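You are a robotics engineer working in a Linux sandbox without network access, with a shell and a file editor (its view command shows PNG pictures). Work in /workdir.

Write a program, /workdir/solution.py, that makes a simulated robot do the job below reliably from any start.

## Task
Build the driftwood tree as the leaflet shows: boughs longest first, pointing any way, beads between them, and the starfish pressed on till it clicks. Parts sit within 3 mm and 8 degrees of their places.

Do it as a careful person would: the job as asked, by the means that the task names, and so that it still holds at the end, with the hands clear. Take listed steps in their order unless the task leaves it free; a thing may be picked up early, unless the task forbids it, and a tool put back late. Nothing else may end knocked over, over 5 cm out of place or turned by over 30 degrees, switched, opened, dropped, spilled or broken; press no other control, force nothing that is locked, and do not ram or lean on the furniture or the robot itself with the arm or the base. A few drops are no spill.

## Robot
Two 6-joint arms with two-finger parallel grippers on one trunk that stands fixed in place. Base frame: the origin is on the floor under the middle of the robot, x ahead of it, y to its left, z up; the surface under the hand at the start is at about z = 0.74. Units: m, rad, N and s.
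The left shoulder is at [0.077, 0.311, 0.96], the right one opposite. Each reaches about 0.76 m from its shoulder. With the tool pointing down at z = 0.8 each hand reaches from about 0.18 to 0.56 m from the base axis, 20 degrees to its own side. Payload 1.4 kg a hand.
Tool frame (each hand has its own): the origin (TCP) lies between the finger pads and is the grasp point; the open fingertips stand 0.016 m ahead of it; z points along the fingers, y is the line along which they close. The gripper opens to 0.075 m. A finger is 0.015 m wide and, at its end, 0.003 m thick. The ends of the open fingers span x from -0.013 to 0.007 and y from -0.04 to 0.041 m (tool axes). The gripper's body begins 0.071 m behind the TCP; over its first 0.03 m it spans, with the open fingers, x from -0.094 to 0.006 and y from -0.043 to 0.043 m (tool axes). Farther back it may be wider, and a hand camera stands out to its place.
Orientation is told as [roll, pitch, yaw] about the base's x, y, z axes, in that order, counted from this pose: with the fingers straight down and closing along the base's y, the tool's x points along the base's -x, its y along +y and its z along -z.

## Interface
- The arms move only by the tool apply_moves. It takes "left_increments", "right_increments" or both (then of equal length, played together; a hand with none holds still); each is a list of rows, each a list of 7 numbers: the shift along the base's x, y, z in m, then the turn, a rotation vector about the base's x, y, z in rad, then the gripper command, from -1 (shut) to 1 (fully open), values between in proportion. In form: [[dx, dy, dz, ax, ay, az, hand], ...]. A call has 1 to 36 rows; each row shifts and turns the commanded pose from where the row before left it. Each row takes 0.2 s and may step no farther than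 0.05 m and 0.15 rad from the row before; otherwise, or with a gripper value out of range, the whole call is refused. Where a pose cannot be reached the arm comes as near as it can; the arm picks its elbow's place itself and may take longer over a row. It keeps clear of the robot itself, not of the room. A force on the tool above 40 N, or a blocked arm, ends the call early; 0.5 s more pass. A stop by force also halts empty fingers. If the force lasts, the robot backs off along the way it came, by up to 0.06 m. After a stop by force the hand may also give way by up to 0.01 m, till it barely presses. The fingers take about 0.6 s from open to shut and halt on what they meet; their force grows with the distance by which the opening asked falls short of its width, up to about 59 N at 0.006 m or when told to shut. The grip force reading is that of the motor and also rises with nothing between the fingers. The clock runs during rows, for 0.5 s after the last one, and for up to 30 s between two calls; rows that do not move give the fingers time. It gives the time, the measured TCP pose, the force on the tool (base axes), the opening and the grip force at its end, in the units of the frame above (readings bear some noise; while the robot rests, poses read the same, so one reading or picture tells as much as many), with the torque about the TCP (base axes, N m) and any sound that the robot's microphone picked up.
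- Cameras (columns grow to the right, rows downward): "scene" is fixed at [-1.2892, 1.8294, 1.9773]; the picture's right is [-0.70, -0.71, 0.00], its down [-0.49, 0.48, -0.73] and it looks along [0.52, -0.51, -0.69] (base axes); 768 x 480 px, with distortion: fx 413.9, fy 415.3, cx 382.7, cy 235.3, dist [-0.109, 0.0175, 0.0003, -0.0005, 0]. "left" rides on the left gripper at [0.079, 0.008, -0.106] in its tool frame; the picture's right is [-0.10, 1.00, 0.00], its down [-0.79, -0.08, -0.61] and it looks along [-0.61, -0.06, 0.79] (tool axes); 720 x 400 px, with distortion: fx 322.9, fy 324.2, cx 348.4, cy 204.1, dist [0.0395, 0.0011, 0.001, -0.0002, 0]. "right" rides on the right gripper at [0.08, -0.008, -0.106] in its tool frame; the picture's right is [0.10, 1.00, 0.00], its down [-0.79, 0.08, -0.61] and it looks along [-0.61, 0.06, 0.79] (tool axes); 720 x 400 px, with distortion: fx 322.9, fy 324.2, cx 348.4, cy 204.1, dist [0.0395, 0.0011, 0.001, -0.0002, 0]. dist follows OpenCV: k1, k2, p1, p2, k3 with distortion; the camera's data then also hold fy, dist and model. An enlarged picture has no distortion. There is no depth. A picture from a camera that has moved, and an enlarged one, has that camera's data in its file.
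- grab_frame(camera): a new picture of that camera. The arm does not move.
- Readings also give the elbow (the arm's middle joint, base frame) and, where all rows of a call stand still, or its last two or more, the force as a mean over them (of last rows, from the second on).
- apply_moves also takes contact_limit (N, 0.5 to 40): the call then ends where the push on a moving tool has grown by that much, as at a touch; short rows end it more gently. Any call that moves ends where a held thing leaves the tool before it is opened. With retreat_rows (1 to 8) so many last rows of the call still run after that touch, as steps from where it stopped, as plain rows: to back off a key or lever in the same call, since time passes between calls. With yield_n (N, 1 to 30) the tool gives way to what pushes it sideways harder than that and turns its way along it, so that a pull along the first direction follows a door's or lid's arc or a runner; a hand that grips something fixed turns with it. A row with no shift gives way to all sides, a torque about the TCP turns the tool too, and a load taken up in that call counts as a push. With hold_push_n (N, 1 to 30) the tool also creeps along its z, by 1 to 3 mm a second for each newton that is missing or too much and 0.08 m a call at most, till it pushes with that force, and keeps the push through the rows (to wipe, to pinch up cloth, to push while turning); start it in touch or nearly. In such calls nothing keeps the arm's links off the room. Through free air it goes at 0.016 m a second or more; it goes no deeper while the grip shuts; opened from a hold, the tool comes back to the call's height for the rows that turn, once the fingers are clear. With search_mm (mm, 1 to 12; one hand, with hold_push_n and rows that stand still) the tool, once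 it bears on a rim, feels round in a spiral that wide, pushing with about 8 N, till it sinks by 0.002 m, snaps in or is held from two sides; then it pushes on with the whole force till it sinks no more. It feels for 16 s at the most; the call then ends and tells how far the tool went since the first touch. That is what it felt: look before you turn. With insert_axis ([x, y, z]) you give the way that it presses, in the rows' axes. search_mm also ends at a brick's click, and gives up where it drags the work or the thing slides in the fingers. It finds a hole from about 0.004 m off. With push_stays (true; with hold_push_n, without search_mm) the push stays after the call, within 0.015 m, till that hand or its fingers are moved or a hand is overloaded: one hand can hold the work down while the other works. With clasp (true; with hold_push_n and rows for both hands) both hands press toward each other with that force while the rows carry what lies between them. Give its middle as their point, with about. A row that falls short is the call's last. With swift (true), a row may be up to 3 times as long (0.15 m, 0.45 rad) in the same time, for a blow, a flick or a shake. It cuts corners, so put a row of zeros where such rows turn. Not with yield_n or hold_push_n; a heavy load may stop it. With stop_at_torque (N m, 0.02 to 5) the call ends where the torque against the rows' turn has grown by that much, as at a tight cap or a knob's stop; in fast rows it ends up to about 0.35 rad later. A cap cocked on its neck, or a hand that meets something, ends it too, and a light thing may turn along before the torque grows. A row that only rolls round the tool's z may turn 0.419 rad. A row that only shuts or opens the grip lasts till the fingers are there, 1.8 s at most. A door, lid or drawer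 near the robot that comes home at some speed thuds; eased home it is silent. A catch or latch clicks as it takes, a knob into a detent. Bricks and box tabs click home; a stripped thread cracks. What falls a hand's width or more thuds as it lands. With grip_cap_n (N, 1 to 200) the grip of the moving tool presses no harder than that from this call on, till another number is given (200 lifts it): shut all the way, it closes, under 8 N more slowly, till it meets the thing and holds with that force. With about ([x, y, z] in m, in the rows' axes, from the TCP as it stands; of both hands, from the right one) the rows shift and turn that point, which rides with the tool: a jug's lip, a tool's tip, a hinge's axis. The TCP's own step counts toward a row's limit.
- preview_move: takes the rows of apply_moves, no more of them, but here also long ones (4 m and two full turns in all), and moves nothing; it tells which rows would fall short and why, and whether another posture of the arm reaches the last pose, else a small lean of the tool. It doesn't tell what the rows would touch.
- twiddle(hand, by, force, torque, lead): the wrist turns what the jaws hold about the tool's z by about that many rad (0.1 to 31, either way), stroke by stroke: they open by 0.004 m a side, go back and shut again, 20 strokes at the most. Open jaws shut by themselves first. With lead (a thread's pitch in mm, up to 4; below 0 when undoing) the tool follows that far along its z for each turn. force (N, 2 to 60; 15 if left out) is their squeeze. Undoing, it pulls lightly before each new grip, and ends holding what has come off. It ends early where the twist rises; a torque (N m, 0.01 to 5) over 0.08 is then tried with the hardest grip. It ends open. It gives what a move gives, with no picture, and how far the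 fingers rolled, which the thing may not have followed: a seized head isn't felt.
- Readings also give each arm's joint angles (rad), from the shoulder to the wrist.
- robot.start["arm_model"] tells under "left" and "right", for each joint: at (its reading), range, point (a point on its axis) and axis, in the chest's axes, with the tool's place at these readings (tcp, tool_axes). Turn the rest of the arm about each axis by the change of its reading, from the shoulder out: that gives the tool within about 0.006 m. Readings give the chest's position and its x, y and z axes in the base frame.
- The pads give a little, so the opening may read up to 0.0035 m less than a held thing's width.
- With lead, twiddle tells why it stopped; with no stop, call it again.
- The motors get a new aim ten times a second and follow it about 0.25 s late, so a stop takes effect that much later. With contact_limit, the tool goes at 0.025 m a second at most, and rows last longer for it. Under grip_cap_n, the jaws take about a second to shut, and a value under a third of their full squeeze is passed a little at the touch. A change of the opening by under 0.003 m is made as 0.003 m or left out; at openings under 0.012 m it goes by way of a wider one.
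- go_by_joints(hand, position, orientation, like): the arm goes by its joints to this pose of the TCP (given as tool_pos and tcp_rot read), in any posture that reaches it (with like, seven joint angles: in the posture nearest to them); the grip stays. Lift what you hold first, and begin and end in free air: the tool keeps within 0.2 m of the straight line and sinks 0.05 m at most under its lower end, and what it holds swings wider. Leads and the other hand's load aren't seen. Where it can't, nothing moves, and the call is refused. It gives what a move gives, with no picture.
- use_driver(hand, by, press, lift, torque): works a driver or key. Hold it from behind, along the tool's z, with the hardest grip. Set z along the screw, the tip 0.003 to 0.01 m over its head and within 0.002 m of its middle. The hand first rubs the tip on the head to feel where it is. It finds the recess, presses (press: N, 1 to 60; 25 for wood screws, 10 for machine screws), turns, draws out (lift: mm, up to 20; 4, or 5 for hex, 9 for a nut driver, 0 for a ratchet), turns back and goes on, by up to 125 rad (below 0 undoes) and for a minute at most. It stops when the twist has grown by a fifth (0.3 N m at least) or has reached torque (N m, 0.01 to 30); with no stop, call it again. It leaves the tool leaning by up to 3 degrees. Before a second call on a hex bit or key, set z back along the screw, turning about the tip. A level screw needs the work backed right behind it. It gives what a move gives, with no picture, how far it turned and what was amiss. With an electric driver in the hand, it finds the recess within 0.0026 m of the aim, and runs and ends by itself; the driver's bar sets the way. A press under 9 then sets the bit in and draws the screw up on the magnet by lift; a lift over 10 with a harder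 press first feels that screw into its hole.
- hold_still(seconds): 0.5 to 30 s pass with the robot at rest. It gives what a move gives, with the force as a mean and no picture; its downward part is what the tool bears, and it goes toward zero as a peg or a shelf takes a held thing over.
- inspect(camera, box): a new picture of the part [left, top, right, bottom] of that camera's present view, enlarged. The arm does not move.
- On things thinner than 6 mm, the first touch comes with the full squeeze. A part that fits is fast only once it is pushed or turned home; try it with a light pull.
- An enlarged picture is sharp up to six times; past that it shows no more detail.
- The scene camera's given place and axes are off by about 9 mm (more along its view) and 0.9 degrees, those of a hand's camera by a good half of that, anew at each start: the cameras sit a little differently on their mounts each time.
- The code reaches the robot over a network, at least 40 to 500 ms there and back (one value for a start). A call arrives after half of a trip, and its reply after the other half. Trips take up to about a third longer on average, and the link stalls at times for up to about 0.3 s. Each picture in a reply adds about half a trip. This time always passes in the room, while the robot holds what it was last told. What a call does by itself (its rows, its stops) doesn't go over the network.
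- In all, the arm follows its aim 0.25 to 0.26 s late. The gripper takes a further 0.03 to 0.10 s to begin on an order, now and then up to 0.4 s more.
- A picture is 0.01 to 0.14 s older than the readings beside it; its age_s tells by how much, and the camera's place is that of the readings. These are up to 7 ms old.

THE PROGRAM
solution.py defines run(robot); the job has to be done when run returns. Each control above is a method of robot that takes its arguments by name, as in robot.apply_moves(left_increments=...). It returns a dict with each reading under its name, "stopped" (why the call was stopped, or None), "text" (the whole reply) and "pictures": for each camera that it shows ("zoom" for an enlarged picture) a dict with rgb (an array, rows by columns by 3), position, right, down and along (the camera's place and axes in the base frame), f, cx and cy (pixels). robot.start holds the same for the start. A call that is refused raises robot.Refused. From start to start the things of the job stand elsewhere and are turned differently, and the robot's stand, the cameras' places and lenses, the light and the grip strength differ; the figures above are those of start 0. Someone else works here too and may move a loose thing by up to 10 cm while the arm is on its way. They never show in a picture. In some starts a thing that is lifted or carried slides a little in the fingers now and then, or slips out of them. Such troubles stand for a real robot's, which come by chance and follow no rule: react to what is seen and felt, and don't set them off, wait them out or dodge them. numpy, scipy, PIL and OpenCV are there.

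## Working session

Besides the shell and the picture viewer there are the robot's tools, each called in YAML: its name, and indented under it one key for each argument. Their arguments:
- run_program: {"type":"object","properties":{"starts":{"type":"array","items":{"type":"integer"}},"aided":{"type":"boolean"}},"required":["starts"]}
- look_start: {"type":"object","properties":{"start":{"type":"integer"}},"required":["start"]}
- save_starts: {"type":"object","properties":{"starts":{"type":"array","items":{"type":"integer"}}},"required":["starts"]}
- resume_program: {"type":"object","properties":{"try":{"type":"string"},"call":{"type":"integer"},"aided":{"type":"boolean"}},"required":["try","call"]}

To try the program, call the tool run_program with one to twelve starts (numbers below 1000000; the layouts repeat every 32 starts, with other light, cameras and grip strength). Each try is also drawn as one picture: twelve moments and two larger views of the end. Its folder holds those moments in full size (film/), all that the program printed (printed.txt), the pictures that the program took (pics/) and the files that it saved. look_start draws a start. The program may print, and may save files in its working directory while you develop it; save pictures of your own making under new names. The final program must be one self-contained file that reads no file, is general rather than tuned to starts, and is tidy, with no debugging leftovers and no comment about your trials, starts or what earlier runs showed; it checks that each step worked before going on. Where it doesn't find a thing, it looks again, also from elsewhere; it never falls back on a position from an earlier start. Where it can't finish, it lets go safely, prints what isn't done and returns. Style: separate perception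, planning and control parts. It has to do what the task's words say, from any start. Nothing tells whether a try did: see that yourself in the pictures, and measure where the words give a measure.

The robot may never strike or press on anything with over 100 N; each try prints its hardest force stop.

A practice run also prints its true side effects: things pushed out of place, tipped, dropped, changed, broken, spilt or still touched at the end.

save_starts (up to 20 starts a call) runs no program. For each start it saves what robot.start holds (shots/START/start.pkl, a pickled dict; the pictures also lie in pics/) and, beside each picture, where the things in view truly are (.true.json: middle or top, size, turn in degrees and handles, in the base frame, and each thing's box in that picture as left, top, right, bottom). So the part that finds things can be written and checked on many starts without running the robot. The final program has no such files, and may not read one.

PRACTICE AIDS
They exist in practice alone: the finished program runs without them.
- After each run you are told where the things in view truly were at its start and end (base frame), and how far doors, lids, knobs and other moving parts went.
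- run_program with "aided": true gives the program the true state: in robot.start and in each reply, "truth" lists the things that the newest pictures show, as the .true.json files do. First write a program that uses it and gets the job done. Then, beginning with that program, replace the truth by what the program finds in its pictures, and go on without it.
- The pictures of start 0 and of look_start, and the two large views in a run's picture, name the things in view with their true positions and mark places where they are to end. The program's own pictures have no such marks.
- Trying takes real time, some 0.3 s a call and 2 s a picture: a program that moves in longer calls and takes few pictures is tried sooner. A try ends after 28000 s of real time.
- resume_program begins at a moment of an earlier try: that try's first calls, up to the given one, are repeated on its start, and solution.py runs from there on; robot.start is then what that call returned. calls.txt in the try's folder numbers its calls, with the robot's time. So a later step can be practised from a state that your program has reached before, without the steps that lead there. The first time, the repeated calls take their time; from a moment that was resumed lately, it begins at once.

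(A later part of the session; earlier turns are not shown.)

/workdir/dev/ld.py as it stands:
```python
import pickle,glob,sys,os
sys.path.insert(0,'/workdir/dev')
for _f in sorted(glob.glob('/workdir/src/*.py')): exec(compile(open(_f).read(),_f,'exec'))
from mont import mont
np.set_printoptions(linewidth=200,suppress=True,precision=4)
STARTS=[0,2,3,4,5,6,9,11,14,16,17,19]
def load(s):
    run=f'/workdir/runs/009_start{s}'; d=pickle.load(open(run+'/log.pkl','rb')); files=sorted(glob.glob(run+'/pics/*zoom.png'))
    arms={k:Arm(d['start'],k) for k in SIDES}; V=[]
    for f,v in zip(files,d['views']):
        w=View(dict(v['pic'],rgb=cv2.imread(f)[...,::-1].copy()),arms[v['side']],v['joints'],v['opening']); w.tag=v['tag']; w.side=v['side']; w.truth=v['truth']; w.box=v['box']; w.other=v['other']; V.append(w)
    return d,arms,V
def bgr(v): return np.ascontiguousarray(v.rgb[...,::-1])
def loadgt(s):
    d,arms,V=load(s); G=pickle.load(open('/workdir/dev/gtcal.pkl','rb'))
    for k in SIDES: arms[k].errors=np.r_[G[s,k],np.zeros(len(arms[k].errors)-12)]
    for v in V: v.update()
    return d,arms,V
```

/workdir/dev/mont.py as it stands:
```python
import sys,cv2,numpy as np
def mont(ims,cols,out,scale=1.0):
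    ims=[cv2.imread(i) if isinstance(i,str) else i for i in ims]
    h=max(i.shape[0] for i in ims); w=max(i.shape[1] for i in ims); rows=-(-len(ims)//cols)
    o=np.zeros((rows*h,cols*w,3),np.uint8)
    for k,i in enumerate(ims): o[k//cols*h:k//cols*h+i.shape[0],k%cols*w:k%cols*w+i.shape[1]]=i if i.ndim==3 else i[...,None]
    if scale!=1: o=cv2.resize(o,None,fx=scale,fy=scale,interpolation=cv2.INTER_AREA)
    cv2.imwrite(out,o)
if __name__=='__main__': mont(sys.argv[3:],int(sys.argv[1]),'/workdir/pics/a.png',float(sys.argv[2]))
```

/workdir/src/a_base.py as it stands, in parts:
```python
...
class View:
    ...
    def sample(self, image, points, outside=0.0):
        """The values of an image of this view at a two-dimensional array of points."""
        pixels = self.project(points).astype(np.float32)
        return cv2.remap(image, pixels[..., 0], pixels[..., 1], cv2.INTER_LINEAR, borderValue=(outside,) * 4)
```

```bash
cd /workdir; python3 - <<'EOF'
exec(open('/workdir/dev/ld.py').read())
ims=[]
for s in STARTS:
    d,arms,V=load(s); ims.append(bgr(V[6 if s%2 else 7]))
mont(ims,4,'/workdir/pics/a.png',0.5)
d,arms,V=load(9); mont([bgr(V[i]) for i in (8,9,14,15)],2,'/workdir/pics/b.png',0.9)
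EOF
```

```text
(no output)
```

View /workdir/pics/a.png

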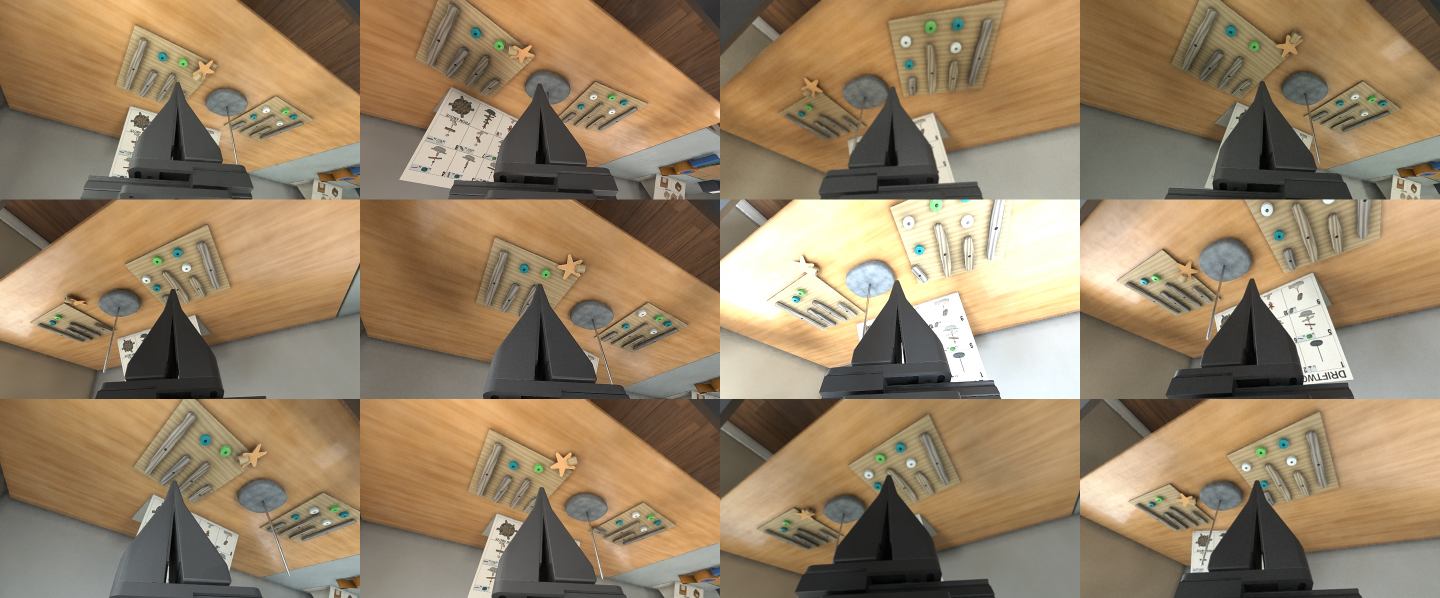

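View /workdir/pics/b.png

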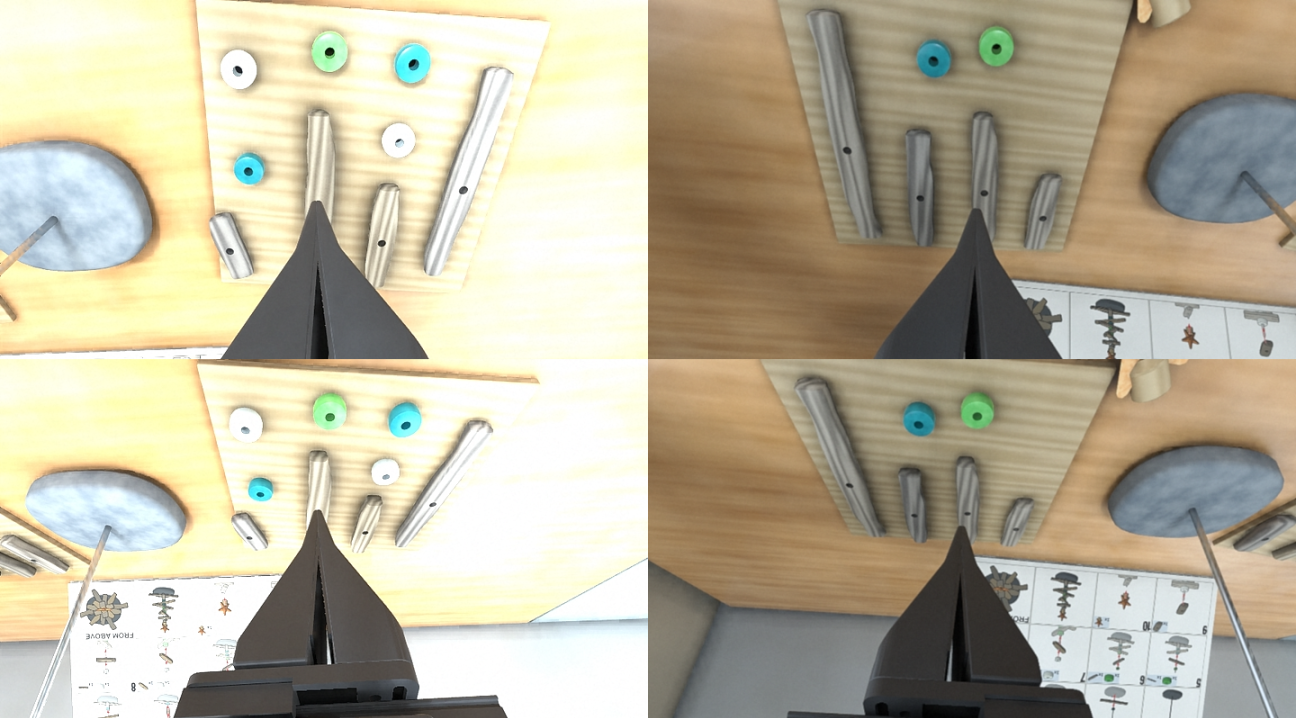

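```bash
cd /workdir && ls && cat src/a_base.py
```

```text
dev
pics
runs
shots
solution.py
src
start0
"""Builds the driftwood tree with a two-armed robot.

The left hand threads every part on the rod while the right hand's camera watches from the side.
Parts that the left hand cannot take as they lie are first laid down where it can.
Sections: constants, geometry, perception, planning, control, the job. Units: m, rad, N.
"""
import itertools
from dataclasses import dataclass, field

import cv2
import numpy as np
from scipy import ndimage, optimize
from scipy.spatial.transform import Rotation

# ======================================================================================
# Constants: the kit as its leaflet lists it, and the hand
# ======================================================================================

DEG = np.pi / 180
UP = np.array([0.0, 0.0, 1.0])
SIDES = ("left", "right")

TABLE_Z = 0.740
BOARD_Z = 0.748
STONE_Z = 0.766
STONE_RADIUS = 0.074
ROD_TOP = 0.985
ROD_RADIUS = 0.003
ROD_CONE = 0.006
ROD_FLAT = 0.001
HOLE_RADIUS = 0.0037
BEAD_RADIUS = 0.012
BEAD_HEIGHT = 0.012
BOUGH_WIDTH = 0.024
BOUGH_HEIGHT = 0.014
BOUGH_LENGTHS = (0.200, 0.181, 0.162, 0.143, 0.124, 0.105, 0.086, 0.067)
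BEAD_COLOURS = ("teal", "teal", "teal", "green", "green", "white", "white")

FULL_OPENING = 0.075
FINGERTIP = np.array([0.003, 0.0, 0.016])  # the corner of a finger's end that faces the hand's camera
FINGERTIP_HALF_THICKNESS = 0.0012


# ======================================================================================
# Geometry
# ======================================================================================

def unit(vector):
    return vector / np.linalg.norm(vector, axis=-1, keepdims=True)


def turn(rotation_vector):
    return cv2.Rodrigues(np.asarray(rotation_vector, float))[0]


def turn_between(start, end):
    """The rotation vector, in the base's axes, that takes the axes `start` to the axes `end`."""
    return Rotation.from_matrix(end @ start.T).as_rotvec()


def wrap(angle, period=2 * np.pi):
    return (angle + period / 2) % period - period / 2


def level(heading):
    """The level unit vector that points this way."""
    return np.array([np.cos(heading), np.sin(heading), 0.0])


def bearing(vector):
    return np.arctan2(vector[1], vector[0])


def angle_about(axis, start, end):
    start, end = start - axis * (axis @ start), end - axis * (axis @ end)
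    return np.arctan2(axis @ np.cross(start, end), start @ end)


FINGERS_DOWN = np.diag([-1.0, 1.0, -1.0])


def tool_axes(heading, pitch, roll=0.0):
    """Tool axes with the camera looking along `heading` and the fingers raised forward from straight down."""
    return turn([0, 0, heading]) @ turn([roll, 0, 0]) @ turn([0, -pitch, 0]) @ FINGERS_DOWN


@dataclass(frozen=True)
class Pose:
    p: np.ndarray
    R: np.ndarray

    @staticmethod
    def placing(point, place, axes):
        """The pose with these axes that brings `point` of its own frame to `place`."""
        return Pose(place - axes @ point, axes)

    def __matmul__(self, other):
        if isinstance(other, Pose):
            return Pose(self @ other.p, self.R @ other.R)
        return np.asarray(other) @ self.R.T + self.p

    def inverse(self):
        return Pose(-self.R.T @ self.p, self.R.T)

    def local(self, points):
        return (np.asarray(points) - self.p) @ self.R

    def shifted(self, shift):
        return Pose(self.p + shift, self.R)

    def way_to(self, goal, step, angle):
        """Evenly spaced poses up to and including `goal`."""
        shift, spin = goal.p - self.p, turn_between(self.R, goal.R)
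        count = int(max(np.linalg.norm(shift) / step, np.linalg.norm(spin) / angle)) + 1
        return [Pose(self.p + shift * k, turn(spin * k) @ self.R) for k in np.arange(1, count + 1) / count]


def read_pose(reply, side):
    axes = Rotation.from_euler("xyz", reply[side + "_tcp_rot"]).as_matrix() @ FINGERS_DOWN
    return Pose(np.array(reply[side + "_tool_pos"], float), axes)


def picture_pose(picture):
    axes = Rotation.from_matrix(np.column_stack([picture["right"], picture["down"], picture["along"]]))
    return Pose(np.array(picture["position"], float), axes.as_matrix())


class Arm:
    """One arm's kinematics, and the errors that lie between its readings and its true pose."""

    JOINTS = [0, 1, 3, 4, 5, 6]
    ERROR_SPREAD = np.r_[np.array([1, 1, 1.5, 2.5, 2, 2]) * DEG, np.full(3, 0.6 * DEG), 0.008, 0.005, 0.005]

    def __init__(self, start, side):
        model, chest = start["arm_model"][side], np.array(start["chest position"])
        self.side = side
        self.at = np.array(model["at"])[self.JOINTS]
        self.limits = np.array(model["range"])[self.JOINTS]
        self.points = np.array(model["point"])[self.JOINTS] + chest
        self.axes = unit(np.array(model["axis"])[self.JOINTS])
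        self.tool = Pose(np.array(model["tcp"]) + chest, Rotation.from_matrix(np.array(model["tool_axes"]).T).as_matrix())
        self.shoulder = self.points[0]
        self.wrist = self.points[5] + self.axes[5] * (self.axes[5] @ (self.points[4] - self.points[5]))
        picture = start["pictures"][side]
        self.told_mount = read_pose(start, side).inverse() @ picture_pose(picture)
        self.lens = np.array([picture["f"], picture["cx"], picture["cy"]])
        self.frame_size = np.array(picture["rgb"].shape[1::-1])
        self.errors = np.zeros(len(self.ERROR_SPREAD))  # joint offsets, then the camera mount's turn and shift

    @property
    def mount(self):
        return Pose(self.told_mount.p + self.errors[9:12], turn(self.errors[6:9]) @ self.told_mount.R)

    def chain(self, joints):
        """The tool's pose and the places of the joints at these joint angles."""
        shift, axes, places = np.zeros(3), np.eye(3), []
        for point, axis, angle in zip(self.points, self.axes, joints - self.at):
            places.append(axes @ point + shift)
            axes = axes @ turn(axis * angle)
            shift = places[-1] - axes @ point
        return Pose(shift, axes) @ self.tool, np.array(places)

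    def joints_at(self, pose):
        """The joint angles for this pose of the tool, limits aside; None if it is too far away."""
        motion = pose @ self.tool.inverse()
        change = np.zeros(6)
        wrist = motion @ self.wrist - self.shoulder
        change[0] = angle_about(self.axes[0], self.wrist - self.shoulder, wrist)
        back = turn(-self.axes[0] * change[0])
        wrist, spin, hinge = back @ wrist + self.shoulder, back @ motion.R, self.axes[1]
        sense = np.sign(self.axes[4] @ np.cross(hinge, self.axes[5]))
        pitch = angle_about(hinge, self.axes[4], sense * np.cross(hinge, spin @ self.axes[5]))
        span = wrist - turn(hinge * pitch) @ (self.wrist - self.points[3]) - self.points[1]
        upper, fore = self.points[2] - self.points[1], self.points[3] - self.points[2]
        cosine = (span @ span - upper @ upper - fore @ fore) / (2 * np.linalg.norm(upper) * np.linalg.norm(fore))
        if abs(cosine) >= 1:
            return None
        change[2] = np.arccos(cosine) - angle_about(hinge, upper, fore)
        change[1] = angle_about(hinge, upper + turn(hinge * change[2]) @ fore, span)
        change[3] = pitch - change[1] - change[2]
        spin = turn(-hinge * pitch) @ spin
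        change[4] = angle_about(self.axes[4], self.axes[5], spin @ self.axes[5])
        spin = turn(-self.axes[4] * change[4]) @ spin
        change[5] = angle_about(self.axes[5], self.axes[4], spin @ self.axes[4])
        return wrap(self.at + change)

    def slack(self, pose):
        """How far the nearest joint is from its end when the tool truly has this pose."""
        joints = self.joints_at(pose)
        if joints is None:
            return -1.0
        joints = joints - self.errors[:6]
        return min(np.min(joints - self.limits[:, 0]), np.min(self.limits[:, 1] - joints), joints[2] - 0.3)

    def _offset(self, pose, joints, offsets):
        return self.chain(joints + offsets)[0] @ self.chain(joints)[0].inverse() @ pose

    def true_pose(self, reading, joints):
        return self._offset(reading, joints, self.errors[:6])

    def reading_at(self, pose):
        """What the arm reads when the tool truly has this pose."""
        joints = self.joints_at(pose)
        return pose if joints is None else self._offset(pose, joints, -self.errors[:6])

    def aimed(self, target, heading, elevation, distance, below=16 * DEG):
        """The tool pose whose camera looks down on `target`, which shows `below` its line of sight."""
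        sight = self.mount.R[:, 2]
        pitch = np.pi / 2 - elevation - np.arctan2(-sight[0], sight[2]) + below
        place = target - distance * (level(heading) * np.cos(elevation) - UP * np.sin(elevation))
        return Pose.placing(self.mount.p, place, tool_axes(heading, pitch))


class View:
    """An undistorted picture of a hand's camera, with the best estimate of where it was taken from."""

    def __init__(self, picture, arm, joints, opening):
        self.rgb = np.asarray(picture["rgb"])
        self.f, self.centre = picture["f"], np.array([picture["cx"], picture["cy"]])
        self.arm, self.joints, self.opening = arm, joints, opening
        self.reading = picture_pose(picture) @ arm.told_mount.inverse()
        self.update()

    def update(self):
        self.tool = self.arm.true_pose(self.reading, self.joints)
        self.camera = self.tool @ self.arm.mount

    def depth(self, points):
        return self.camera.local(points)[..., 2]

    def project(self, points):
        local = self.camera.local(points)
        return local[..., :2] / np.maximum(local[..., 2:], 1e-3) * self.f + self.centre

    def rays(self, pixels):
        flat = (np.asarray(pixels, float) - self.centre) / self.f
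        return unit(np.concatenate([flat, np.ones_like(flat[..., :1])], -1)) @ self.camera.R.T

    def on_plane(self, pixels, point, normal=UP):
        rays = self.rays(pixels)
        return self.camera.p + rays * ((point - self.camera.p) @ normal / (rays @ normal))[..., None]

    def shows(self, points, border=0):
        pixels = self.project(points)
        return np.all((pixels >= border) & (pixels <= np.array(self.rgb.shape[1::-1]) - 1 - border), -1)

    def sample(self, image, points, outside=0.0):
        """The values of an image of this view at a two-dimensional array of points."""
        pixels = self.project(points).astype(np.float32)
        return cv2.remap(image, pixels[..., 0], pixels[..., 1], cv2.INTER_LINEAR, borderValue=(outside,) * 4)
```

```bash
cd /workdir && ls dev runs && cat dev/ld.py dev/e4.py dev/gtcal.py
```

```text
dev:
cal1.pkl
cal1.py
cal2.py
e1.py
e2.py
e3.py
e4.py
gtcal.pkl
gtcal.py
h.py
kin.py
ld.py
mont.py
pnp0.py
t_ik.py

runs:
002_start1
003_start0
004_start0
005_start0
006_start0
006_start2
006_start6
007_start0
008_start0
009_start0
009_start11
009_start14
009_start16
009_start17
009_start19
009_start2
009_start3
009_start4
009_start5
009_start6
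009_start9
import pickle,glob,sys,os
sys.path.insert(0,'/workdir/dev')
for _f in sorted(glob.glob('/workdir/src/*.py')): exec(compile(open(_f).read(),_f,'exec'))
from mont import mont
np.set_printoptions(linewidth=200,suppress=True,precision=4)
STARTS=[0,2,3,4,5,6,9,11,14,16,17,19]
def load(s):
    run=f'/workdir/runs/009_start{s}'; d=pickle.load(open(run+'/log.pkl','rb')); files=sorted(glob.glob(run+'/pics/*zoom.png'))
    arms={k:Arm(d['start'],k) for k in SIDES}; V=[]
    for f,v in zip(files,d['views']):
        w=View(dict(v['pic'],rgb=cv2.imread(f)[...,::-1].copy()),arms[v['side']],v['joints'],v['opening']); w.tag=v['tag']; w.side=v['side']; w.truth=v['truth']; w.box=v['box']; w.other=v['other']; V.append(w)
    return d,arms,V
def bgr(v): return np.ascontiguousarray(v.rgb[...,::-1])
def loadgt(s):
    d,arms,V=load(s); G=pickle.load(open('/workdir/dev/gtcal.pkl','rb'))
    for k in SIDES: arms[k].errors=np.r_[G[s,k],np.zeros(len(arms[k].errors)-12)]
    for v in V: v.update()
    return d,arms,V

import pickle
class Rig0:
    def __init__(s,robot):
        s.robot=robot; s.r=robot.start; s.arms={k:Arm(robot.start,k) for k in SIDES}; s.cmd={k:read_pose(s.r,k) for k in SIDES}; s.g={k:1 for k in SIDES}; s.views=[]; s.truth={}
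    def go(s,goals):
        d={k:np.r_[g.p-s.cmd[k].p,turn_between(s.cmd[k].R,g.R)] for k,g in goals.items()}
        n=max(int(max(np.linalg.norm(v[:3])/0.04,np.linalg.norm(v[3:])/0.13))+1 for v in d.values())
        s.r=s.robot.apply_moves(**{k+'_increments':[[*map(float,v/n),s.g[k]]]*n+[[0]*6+[s.g[k]]]*2 for k,v in d.items()})
        s.cmd.update(goals)
        if 'out of reach' in s.r['text'] or s.r['stopped']:
            print([l[:150] for l in s.r['text'].split('\n') if 'reach' in l],s.r['stopped']); s.cmd={k:read_pose(s.r,k) for k in SIDES}
    def snap(s,k,tag,pts=None):
        a=s.arms[k]; box=[0,0,720,400]
        if pts is not None:
            l=(read_pose(s.r,k)@a.mount).local(pts); u=l[:,:2]/l[:,2:]*a.lens[0]+a.lens[1:]
            box=[int(v) for v in np.r_[np.maximum(u.min(0),0),np.minimum(u.max(0),a.frame_size)]]
        r=s.robot.inspect(camera=k,box=box); p=r['pictures']['zoom']
        s.views.append(dict(side=k,tag=tag,box=box,pic={a:b for a,b in p.items() if a!='rgb'},joints=np.array(s.r[k+'_joint angles'])[Arm.JOINTS],opening=s.r[k+'_gripper_width'],other={o:(read_pose(s.r,o).p,read_pose(s.r,o).R) for o in SIDES}))
        for t in r['truth']:
            if 'stand' in t['name'] or 'board' in t['name'] or 'leaflet' in t['name']: s.truth[t['name']]=t
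        s.views[-1]['truth']=r['truth']
def cube(c,r): return c+np.array(list(itertools.product([-1,1],repeat=3)))*r
def run(robot):
    g=Rig0(robot); sg={'left':1,'right':-1}
    home={'left':np.array([0.29,0.37,1.03]),'right':np.array([0.29,-0.17,1.03])}
    g.go({k:Pose(home[k],tool_axes(0,12*DEG)) for k in SIDES})
    tips=cube(FINGERTIP,[0.004,0.052,0.012])
    for k in SIDES: g.snap(k,'tips',g.cmd[k]@tips)
    g.go({k:Pose(home[k]-[0,0,0.08],tool_axes(sg[k]*30*DEG,-3*DEG)) for k in SIDES})
    for k in SIDES: g.snap(k,'tips',g.cmd[k]@tips)
    g.g={k:-1 for k in SIDES}
    for hd in (0,-25):
        g.go({k:Pose(home[k],tool_axes(sg[k]*hd*DEG,12*DEG)) for k in SIDES})
        for k in SIDES: g.snap(k,'over')
    T=robot.start['truth']; rod=np.array(g.truth['stone tree stand']['centre']) if 'stone tree stand' in g.truth else np.mean([t['centre'] for t in T],0)
    c={k:np.mean([t['centre'] for t in T if ('bead' in t['name'] or 'bough' in t['name']) and sg[k]*(t['centre'][1]-rod[1])>0],0) for k in SIDES}
    for hd,el,dist in [(0,68,0.33),(-28,52,0.3),(-20,30,0.28),(0,42,0.3),(20,30,0.28),(28,55,0.3)]:
        goals={}
        for k in SIDES:
            for e in range(el,10,-3):
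                goals[k]=g.arms[k].aimed(c[k],sg[k]*hd*DEG,e*DEG,dist,12*DEG)
                if g.arms[k].slack(goals[k])>4*DEG: break
        g.go(goals)
        for k in SIDES: g.snap(k,'near',cube(c[k],[0.15,0.19,0.01]))
    g.go({k:Pose(home[k],tool_axes(0,30*DEG)) for k in SIDES})
    tip=np.r_[rod[:2],ROD_TOP]
    for hl,hr in((-50,50),(-15,75)):
        g.go({'left':g.arms['left'].aimed(tip,hl*DEG,22*DEG,0.24),'right':g.arms['right'].aimed(tip,hr*DEG,25*DEG,0.28)})
        for k in SIDES: g.snap(k,'rod',cube(tip-[0,0,0.02],[0.04,0.04,0.04]))
    st=dict(robot.start); st['pictures']={k:{a:(b if a!='rgb' else np.zeros(b.shape[:2]+(0,))) for a,b in v.items()} for k,v in st['pictures'].items()}
    pickle.dump(dict(start=st,views=g.views,truth=g.truth),open('log.pkl','wb'))
exec(open('/workdir/dev/ld.py').read())
from cal1 import holes
def lc(rgb):
    l=np.log(cv2.GaussianBlur(rgb.astype(np.float32),(0,0),1.0)+4); return l[...,0]-l[...,1],l[...,1]-l[...,2],l.mean(2)
def marks(v):
    a,b,l=lc(v.rgb); U=[(*h,0) for h in holes(v.rgb)]
    n,lab,st,c=cv2.connectedComponentsWithStats((a<-0.25).astype(np.uint8))
    for i in range(1,n):
        if st[i,4]>80 and st[i,1]>0 and st[i,0]>0 and st[i,0]+st[i,2]<720: U.append((*c[i],1))
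    return np.array(U).reshape(-1,3)
out={}
for s in STARTS:
    d,arms,V=load(s); T=d['start']['truth']
    X=np.array([t['centre'][:2]+[0.7615,0] for t in T if 'bough' in t['name']]+[t['centre']+[1] for t in T if 'teal' in t['name'] or 'green' in t['name']])
    for k in SIDES:
        W=[v for v in V if v.side==k and v.tag in('over','near')]; a=arms[k]; U=[marks(v) for v in W]
        def match(v,u,th,vote):
            D=v.project(X[:,:3])[:,None]-u[None,:,:2]; D[X[:,3][:,None]!=u[None,:,2]]=999; D[v.depth(X[:,:3])<0.1]=999
            if vote:
                c=D.reshape(-1,2); c=c[np.linalg.norm(c,axis=1)<v.f*0.2]
                if len(c)==0: return [],[]
                sc=[np.clip(1-np.linalg.norm(D-x,axis=2).min(1)/th,0,1).sum() for x in c]; D=D-c[np.argmax(sc)]
            N=np.linalg.norm(D,axis=2); ok=N.min(1)<th; return X[ok,:3],u[N.argmin(1)[ok],:2]
        for th,vote in((16,1),(8,0),(4,0)):
            M=[match(v,u,th,vote) for v,u in zip(W,U)]
            def f(x):
                a.errors=x; o=[]
                for v,(p,u) in zip(W,M):
                    v.update()
                    if len(p): o.append((v.project(p)-u).ravel())
                return np.r_[np.concatenate(o),x/a.ERROR_SPREAD*0.6]
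            r=optimize.least_squares(f,a.errors,loss='soft_l1',x_scale=a.ERROR_SPREAD); f(r.x)
        out[s,k]=r.x
        print(s,k,sum(len(m[0]) for m in M),'rms %.2f'%np.sqrt(np.mean(r.fun[:-12]**2)),(r.x[:9]/DEG).round(1),(r.x[9:]*1e3).round(1))
pickle.dump(out,open('gtcal.pkl','wb'))
```

View /workdir/start0/pics/000_scene.png

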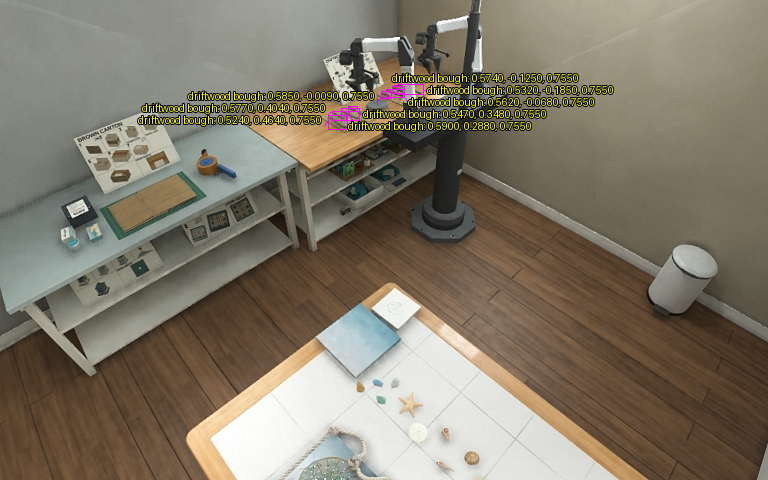

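```bash
cd /workdir && cat dev/mont.py dev/cal1.py | head -60; cat > dev/t1.py <<'E'
exec(open('/workdir/dev/ld.py').read())
d,arms,V=loadgt(0)
print([(i,v.tag,v.side) for i,v in enumerate(V)])
for t in d['start']['truth']: print(t)
print(d['truth'])
mont([bgr(V[i]) for i in (4,5,8,9,14,15)],2,'/workdir/pics/a.png',1.0)
E
python3 dev/t1.py
```

```text
import sys,cv2,numpy as np
def mont(ims,cols,out,scale=1.0):
    ims=[cv2.imread(i) if isinstance(i,str) else i for i in ims]
    h=max(i.shape[0] for i in ims); w=max(i.shape[1] for i in ims); rows=-(-len(ims)//cols)
    o=np.zeros((rows*h,cols*w,3),np.uint8)
    for k,i in enumerate(ims): o[k//cols*h:k//cols*h+i.shape[0],k%cols*w:k%cols*w+i.shape[1]]=i if i.ndim==3 else i[...,None]
    if scale!=1: o=cv2.resize(o,None,fx=scale,fy=scale,interpolation=cv2.INTER_AREA)
    cv2.imwrite(out,o)
if __name__=='__main__': mont(sys.argv[3:],int(sys.argv[1]),'/workdir/pics/a.png',float(sys.argv[2]))
import pickle,glob,sys,numpy as np,cv2
from scipy.spatial.transform import Rotation as Rot
from scipy.optimize import least_squares
from kin import *
def load(run):
    log=pickle.load(open(run+'/log.pkl','rb'))
    files=sorted(f for f in glob.glob(run+'/pics/*.png') if '/000_' not in f); out=[]; last=None; k=0
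    for name,kw,r in log:
        if 'left_tool_pos' in r: last=r
        if name in('grab_frame','inspect'):
            p=dict(list(r['pictures'].values())[0]); p['rgb']=cv2.imread(files[k])[...,::-1].copy(); p['file']=files[k]; k+=1
            p['hand']=kw['camera']; p['read']=last; p['truth']=r.get('truth'); out.append(p)
    return log,out
def holes(rgb):
    g=np.log(rgb.astype(np.float32).mean(2)+8)
    bh=cv2.morphologyEx(cv2.GaussianBlur(g,(0,0),0.8),cv2.MORPH_BLACKHAT,cv2.getStructuringElement(cv2.MORPH_ELLIPSE,(19,19)))
    n,l,st,c=cv2.connectedComponentsWithStats((bh>0.45).astype(np.uint8)); o=[]
    for i in range(1,n):
        x,y,w,h,a=st[i]
        if 10<a<200 and a>0.55*w*h and max(w,h)<2.2*min(w,h): o.append(c[i])
    return np.array(o)
def proj(p,R,t,X):
    K=np.array([[p['f'],0,p['cx']],[0,p.get('fy',p['f']),p['cy']],[0,0,1]])
    return cv2.projectPoints((X-t)@R,np.zeros(3),np.zeros(3),K,p.get('dist',np.zeros(5)))[0][:,0]
def matches(p,T):
    X=np.array([t['centre'][:2]+[t['foot_top_z'][1]] for t in T if 'bead' in t['name'] or 'bough' in t['name']])
    Rc=np.c_[p['right'],p['down'],p['along']]; t=p['position']; U=holes(p['rgb'])
    vis=np.where(((X-t)@Rc)[:,2]>0.05)[0]; u=proj(p,Rc,t,X[vis]); best=(0,)
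    for i in range(len(u)):
        for j in range(len(U)):
            d=U[j]-u[i]
            if np.linalg.norm(d)<50:
                D=np.linalg.norm((u+d)[:,None]-U[None],axis=2); sc=np.clip(1-D.min(1)/18,0,1).sum()
                if sc>best[0]: best=(sc,D)
    if best[0]==0: return None
    D=best[1]; ok=D.min(1)<15; x=np.zeros(6)
    for th in (6,3,2.5):
        if ok.sum()<5: return None
        f=lambda x:np.r_[(proj(p,Rot.from_rotvec(x[:3]).as_matrix()@Rc,t+x[3:],X[vis][ok])-U[D.argmin(1)][ok]).ravel(),x[3:]*20]
        x=least_squares(f,x,loss='soft_l1').x
        D=np.linalg.norm(proj(p,Rot.from_rotvec(x[:3]).as_matrix()@Rc,t+x[3:],X[vis])[:,None]-U[None],axis=2); ok=D.min(1)<th
    return vis[ok],X[vis][ok],U[D.argmin(1)][ok],x,D.min(1)[ok]
if __name__=='__main__':
  data={}
  for s in(0,2,6):
    log,P=load(f'/workdir/runs/006_start{s}'); T=log[0][2]['truth']
    for h in('left','right'):
        for p in P:
            if p['hand']!=h: continue
            m=matches(p,T)
            if m is None: continue
[(0, 'tips', 'left'), (1, 'tips', 'right'), (2, 'tips', 'left'), (3, 'tips', 'right'), (4, 'over', 'left'), (5, 'over', 'right'), (6, 'over', 'left'), (7, 'over', 'right'), (8, 'near', 'left'), (9, 'near', 'right'), (10, 'near', 'left'), (11, 'near', 'right'), (12, 'near', 'left'), (13, 'near', 'right'), (14, 'near', 'left'), (15, 'near', 'right'), (16, 'near', 'left'), (17, 'near', 'right'), (18, 'near', 'left'), (19, 'near', 'right'), (20, 'rod', 'left'), (21, 'rod', 'right'), (22, 'rod', 'left'), (23, 'rod', 'right')]
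{'name': 'driftwood bough', 'centre': [0.532, -0.185, 0.755], 'size': [0.2, 0.027, 0.014], 'yaw': 5.0, 'tilt': 0, 'foot_top_z': [0.748, 0.762]}
{'name': 'teal glass bead', 'centre': [0.513, 0.291, 0.754], 'size': [0.024, 0.024, 0.012], 'yaw': -92.0, 'tilt': 0, 'foot_top_z': [0.748, 0.76]}
{'name': 'driftwood bough', 'centre': [0.524, 0.464, 0.755], 'size': [0.181, 0.025, 0.014], 'yaw': -4.0, 'tilt': 0, 'foot_top_z': [0.748, 0.762]}
{'name': 'teal glass bead', 'centre': [0.454, -0.132, 0.754], 'size': [0.024, 0.024, 0.012], 'yaw': -87.0, 'tilt': 0, 'foot_top_z': [0.748, 0.76]}
{'name': 'driftwood bough', 'centre': [0.547, 0.348, 0.755], 'size': [0.162, 0.024, 0.014], 'yaw': -1.0, 'tilt': 0, 'foot_top_z': [0.748, 0.762]}
{'name': 'teal glass bead', 'centre': [0.432, 0.41, 0.754], 'size': [0.024, 0.024, 0.012], 'yaw': -92.0, 'tilt': 0, 'foot_top_z': [0.748, 0.76]}
{'name': 'driftwood bough', 'centre': [0.562, -0.068, 0.755], 'size': [0.143, 0.026, 0.014], 'yaw': 5.0, 'tilt': 0, 'foot_top_z': [0.748, 0.762]}
{'name': 'green glass bead', 'centre': [0.441, -0.075, 0.754], 'size': [0.024, 0.024, 0.012], 'yaw': -87.0, 'tilt': 0, 'foot_top_z': [0.748, 0.76]}
{'name': 'driftwood bough', 'centre': [0.574, -0.125, 0.755], 'size': [0.124, 0.025, 0.014], 'yaw': 1.0, 'tilt': 0, 'foot_top_z': [0.748, 0.762]}
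{'name': 'green glass bead', 'centre': [0.426, 0.352, 0.754], 'size': [0.024, 0.024, 0.012], 'yaw': -92.0, 'tilt': 0, 'foot_top_z': [0.748, 0.76]}
{'name': 'driftwood bough', 'centre': [0.577, 0.404, 0.755], 'size': [0.105, 0.024, 0.014], 'yaw': -1.0, 'tilt': 0, 'foot_top_z': [0.748, 0.762]}
{'name': 'white glass bead', 'centre': [0.487, 0.408, 0.754], 'size': [0.024, 0.024, 0.012], 'yaw': -92.0, 'tilt': 0, 'foot_top_z': [0.748, 0.76]}
{'name': 'driftwood bough', 'centre': [0.585, -0.009, 0.755], 'size': [0.086, 0.026, 0.014], 'yaw': 5.0, 'tilt': 0, 'foot_top_z': [0.748, 0.762]}
{'name': 'white glass bead', 'centre': [0.459, 0.289, 0.754], 'size': [0.024, 0.024, 0.012], 'yaw': -12.0, 'tilt': 0, 'foot_top_z': [0.748, 0.76]}
{'name': 'driftwood bough', 'centre': [0.59, 0.288, 0.755], 'size': [0.067, 0.025, 0.014], 'yaw': -4.0, 'tilt': 0, 'foot_top_z': [0.748, 0.762]}
{'name': 'starfish topper', 'centre': [0.43, -0.014, 0.756], 'size': [0.065, 0.024, 0.071], 'yaw': -100.0, 'tilt': 105, 'foot_top_z': [0.73, 0.781]}
{}
```

View /workdir/pics/a.png

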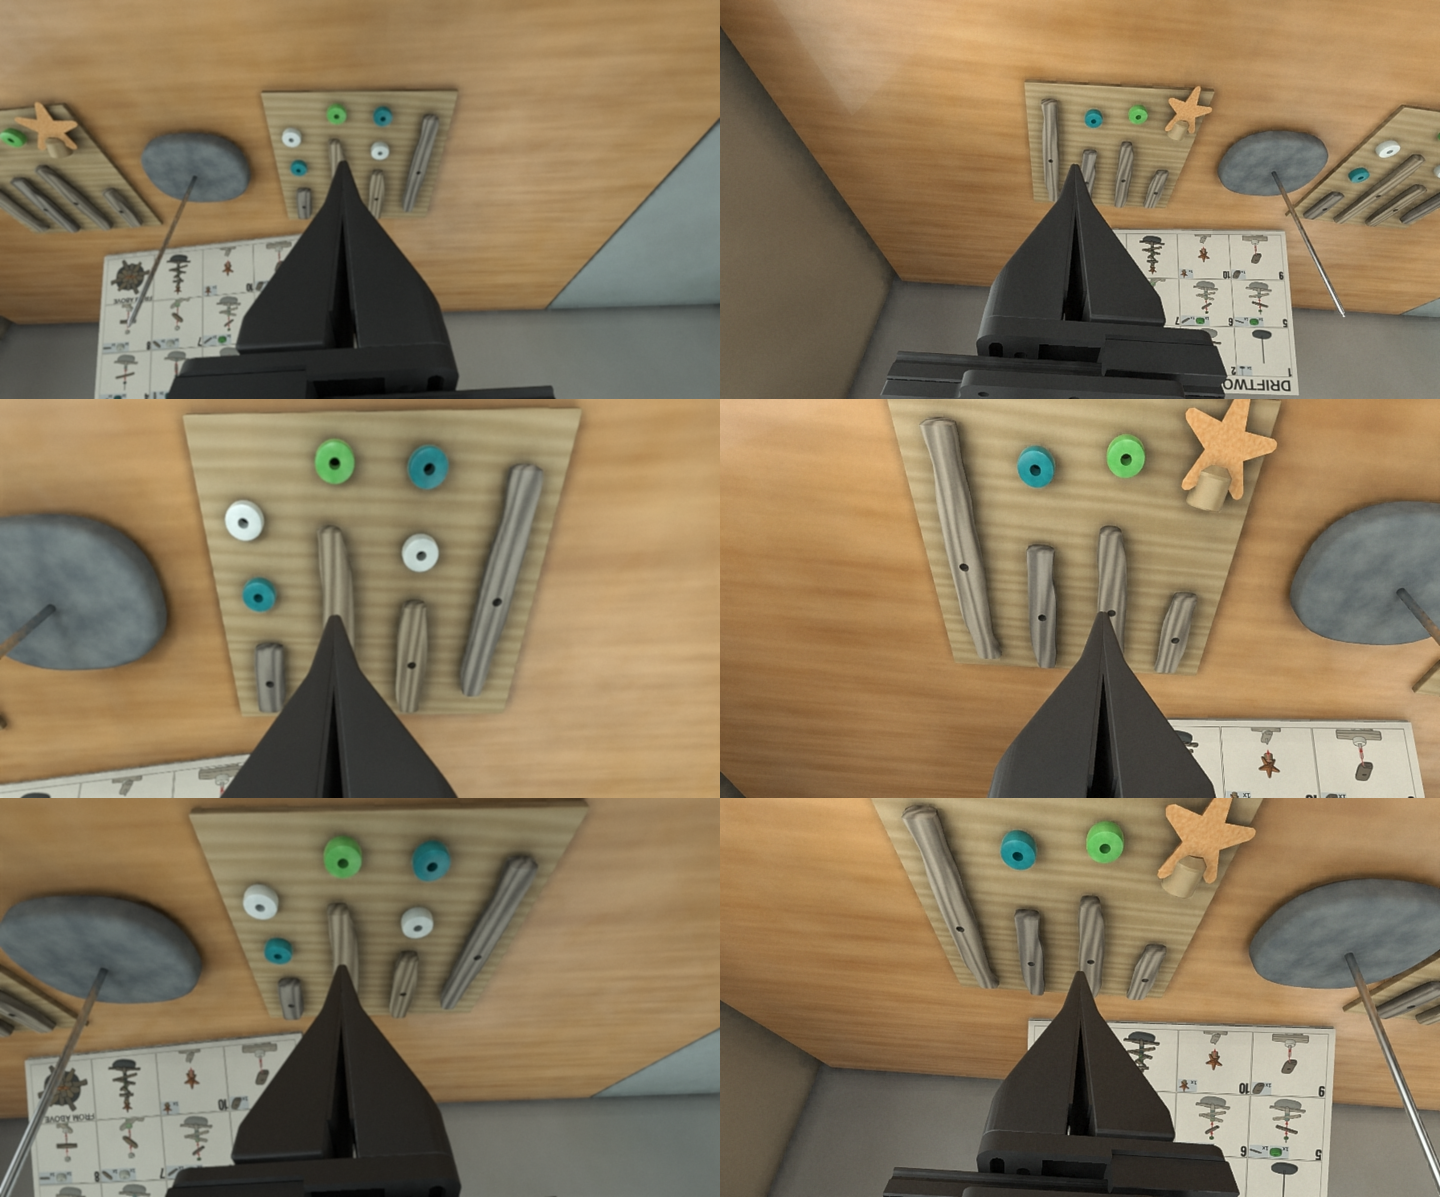

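```bash
cd /workdir && cat > dev/t2.py <<'E'
exec(open('/workdir/dev/ld.py').read())
def grid(c,half,step,z):
    u=np.arange(-half,half,step); X,Y=np.meshgrid(c[0]-u,c[1]-u,indexing='ij'); return np.dstack([X,Y,np.full_like(X,z)])
ims=[]
for s in STARTS:
    d,arms,V=loadgt(s); T=d['start']['truth']; ym=np.mean([t['centre'][1] for t in T])
    for i,sg in ((8,1),(9,-1)):
        c=np.mean([t['centre'] for t in T if sg*(t['centre'][1]-ym)>0 and 'st' not in t['name'][:2]],0)
        ims.append(V[i].sample(bgr(V[i]),grid(c,0.15,0.001,0.761)))
mont(ims,6,'/workdir/pics/a.png',1.0)
E
python3 dev/t2.py
```

```text
(no output)
```

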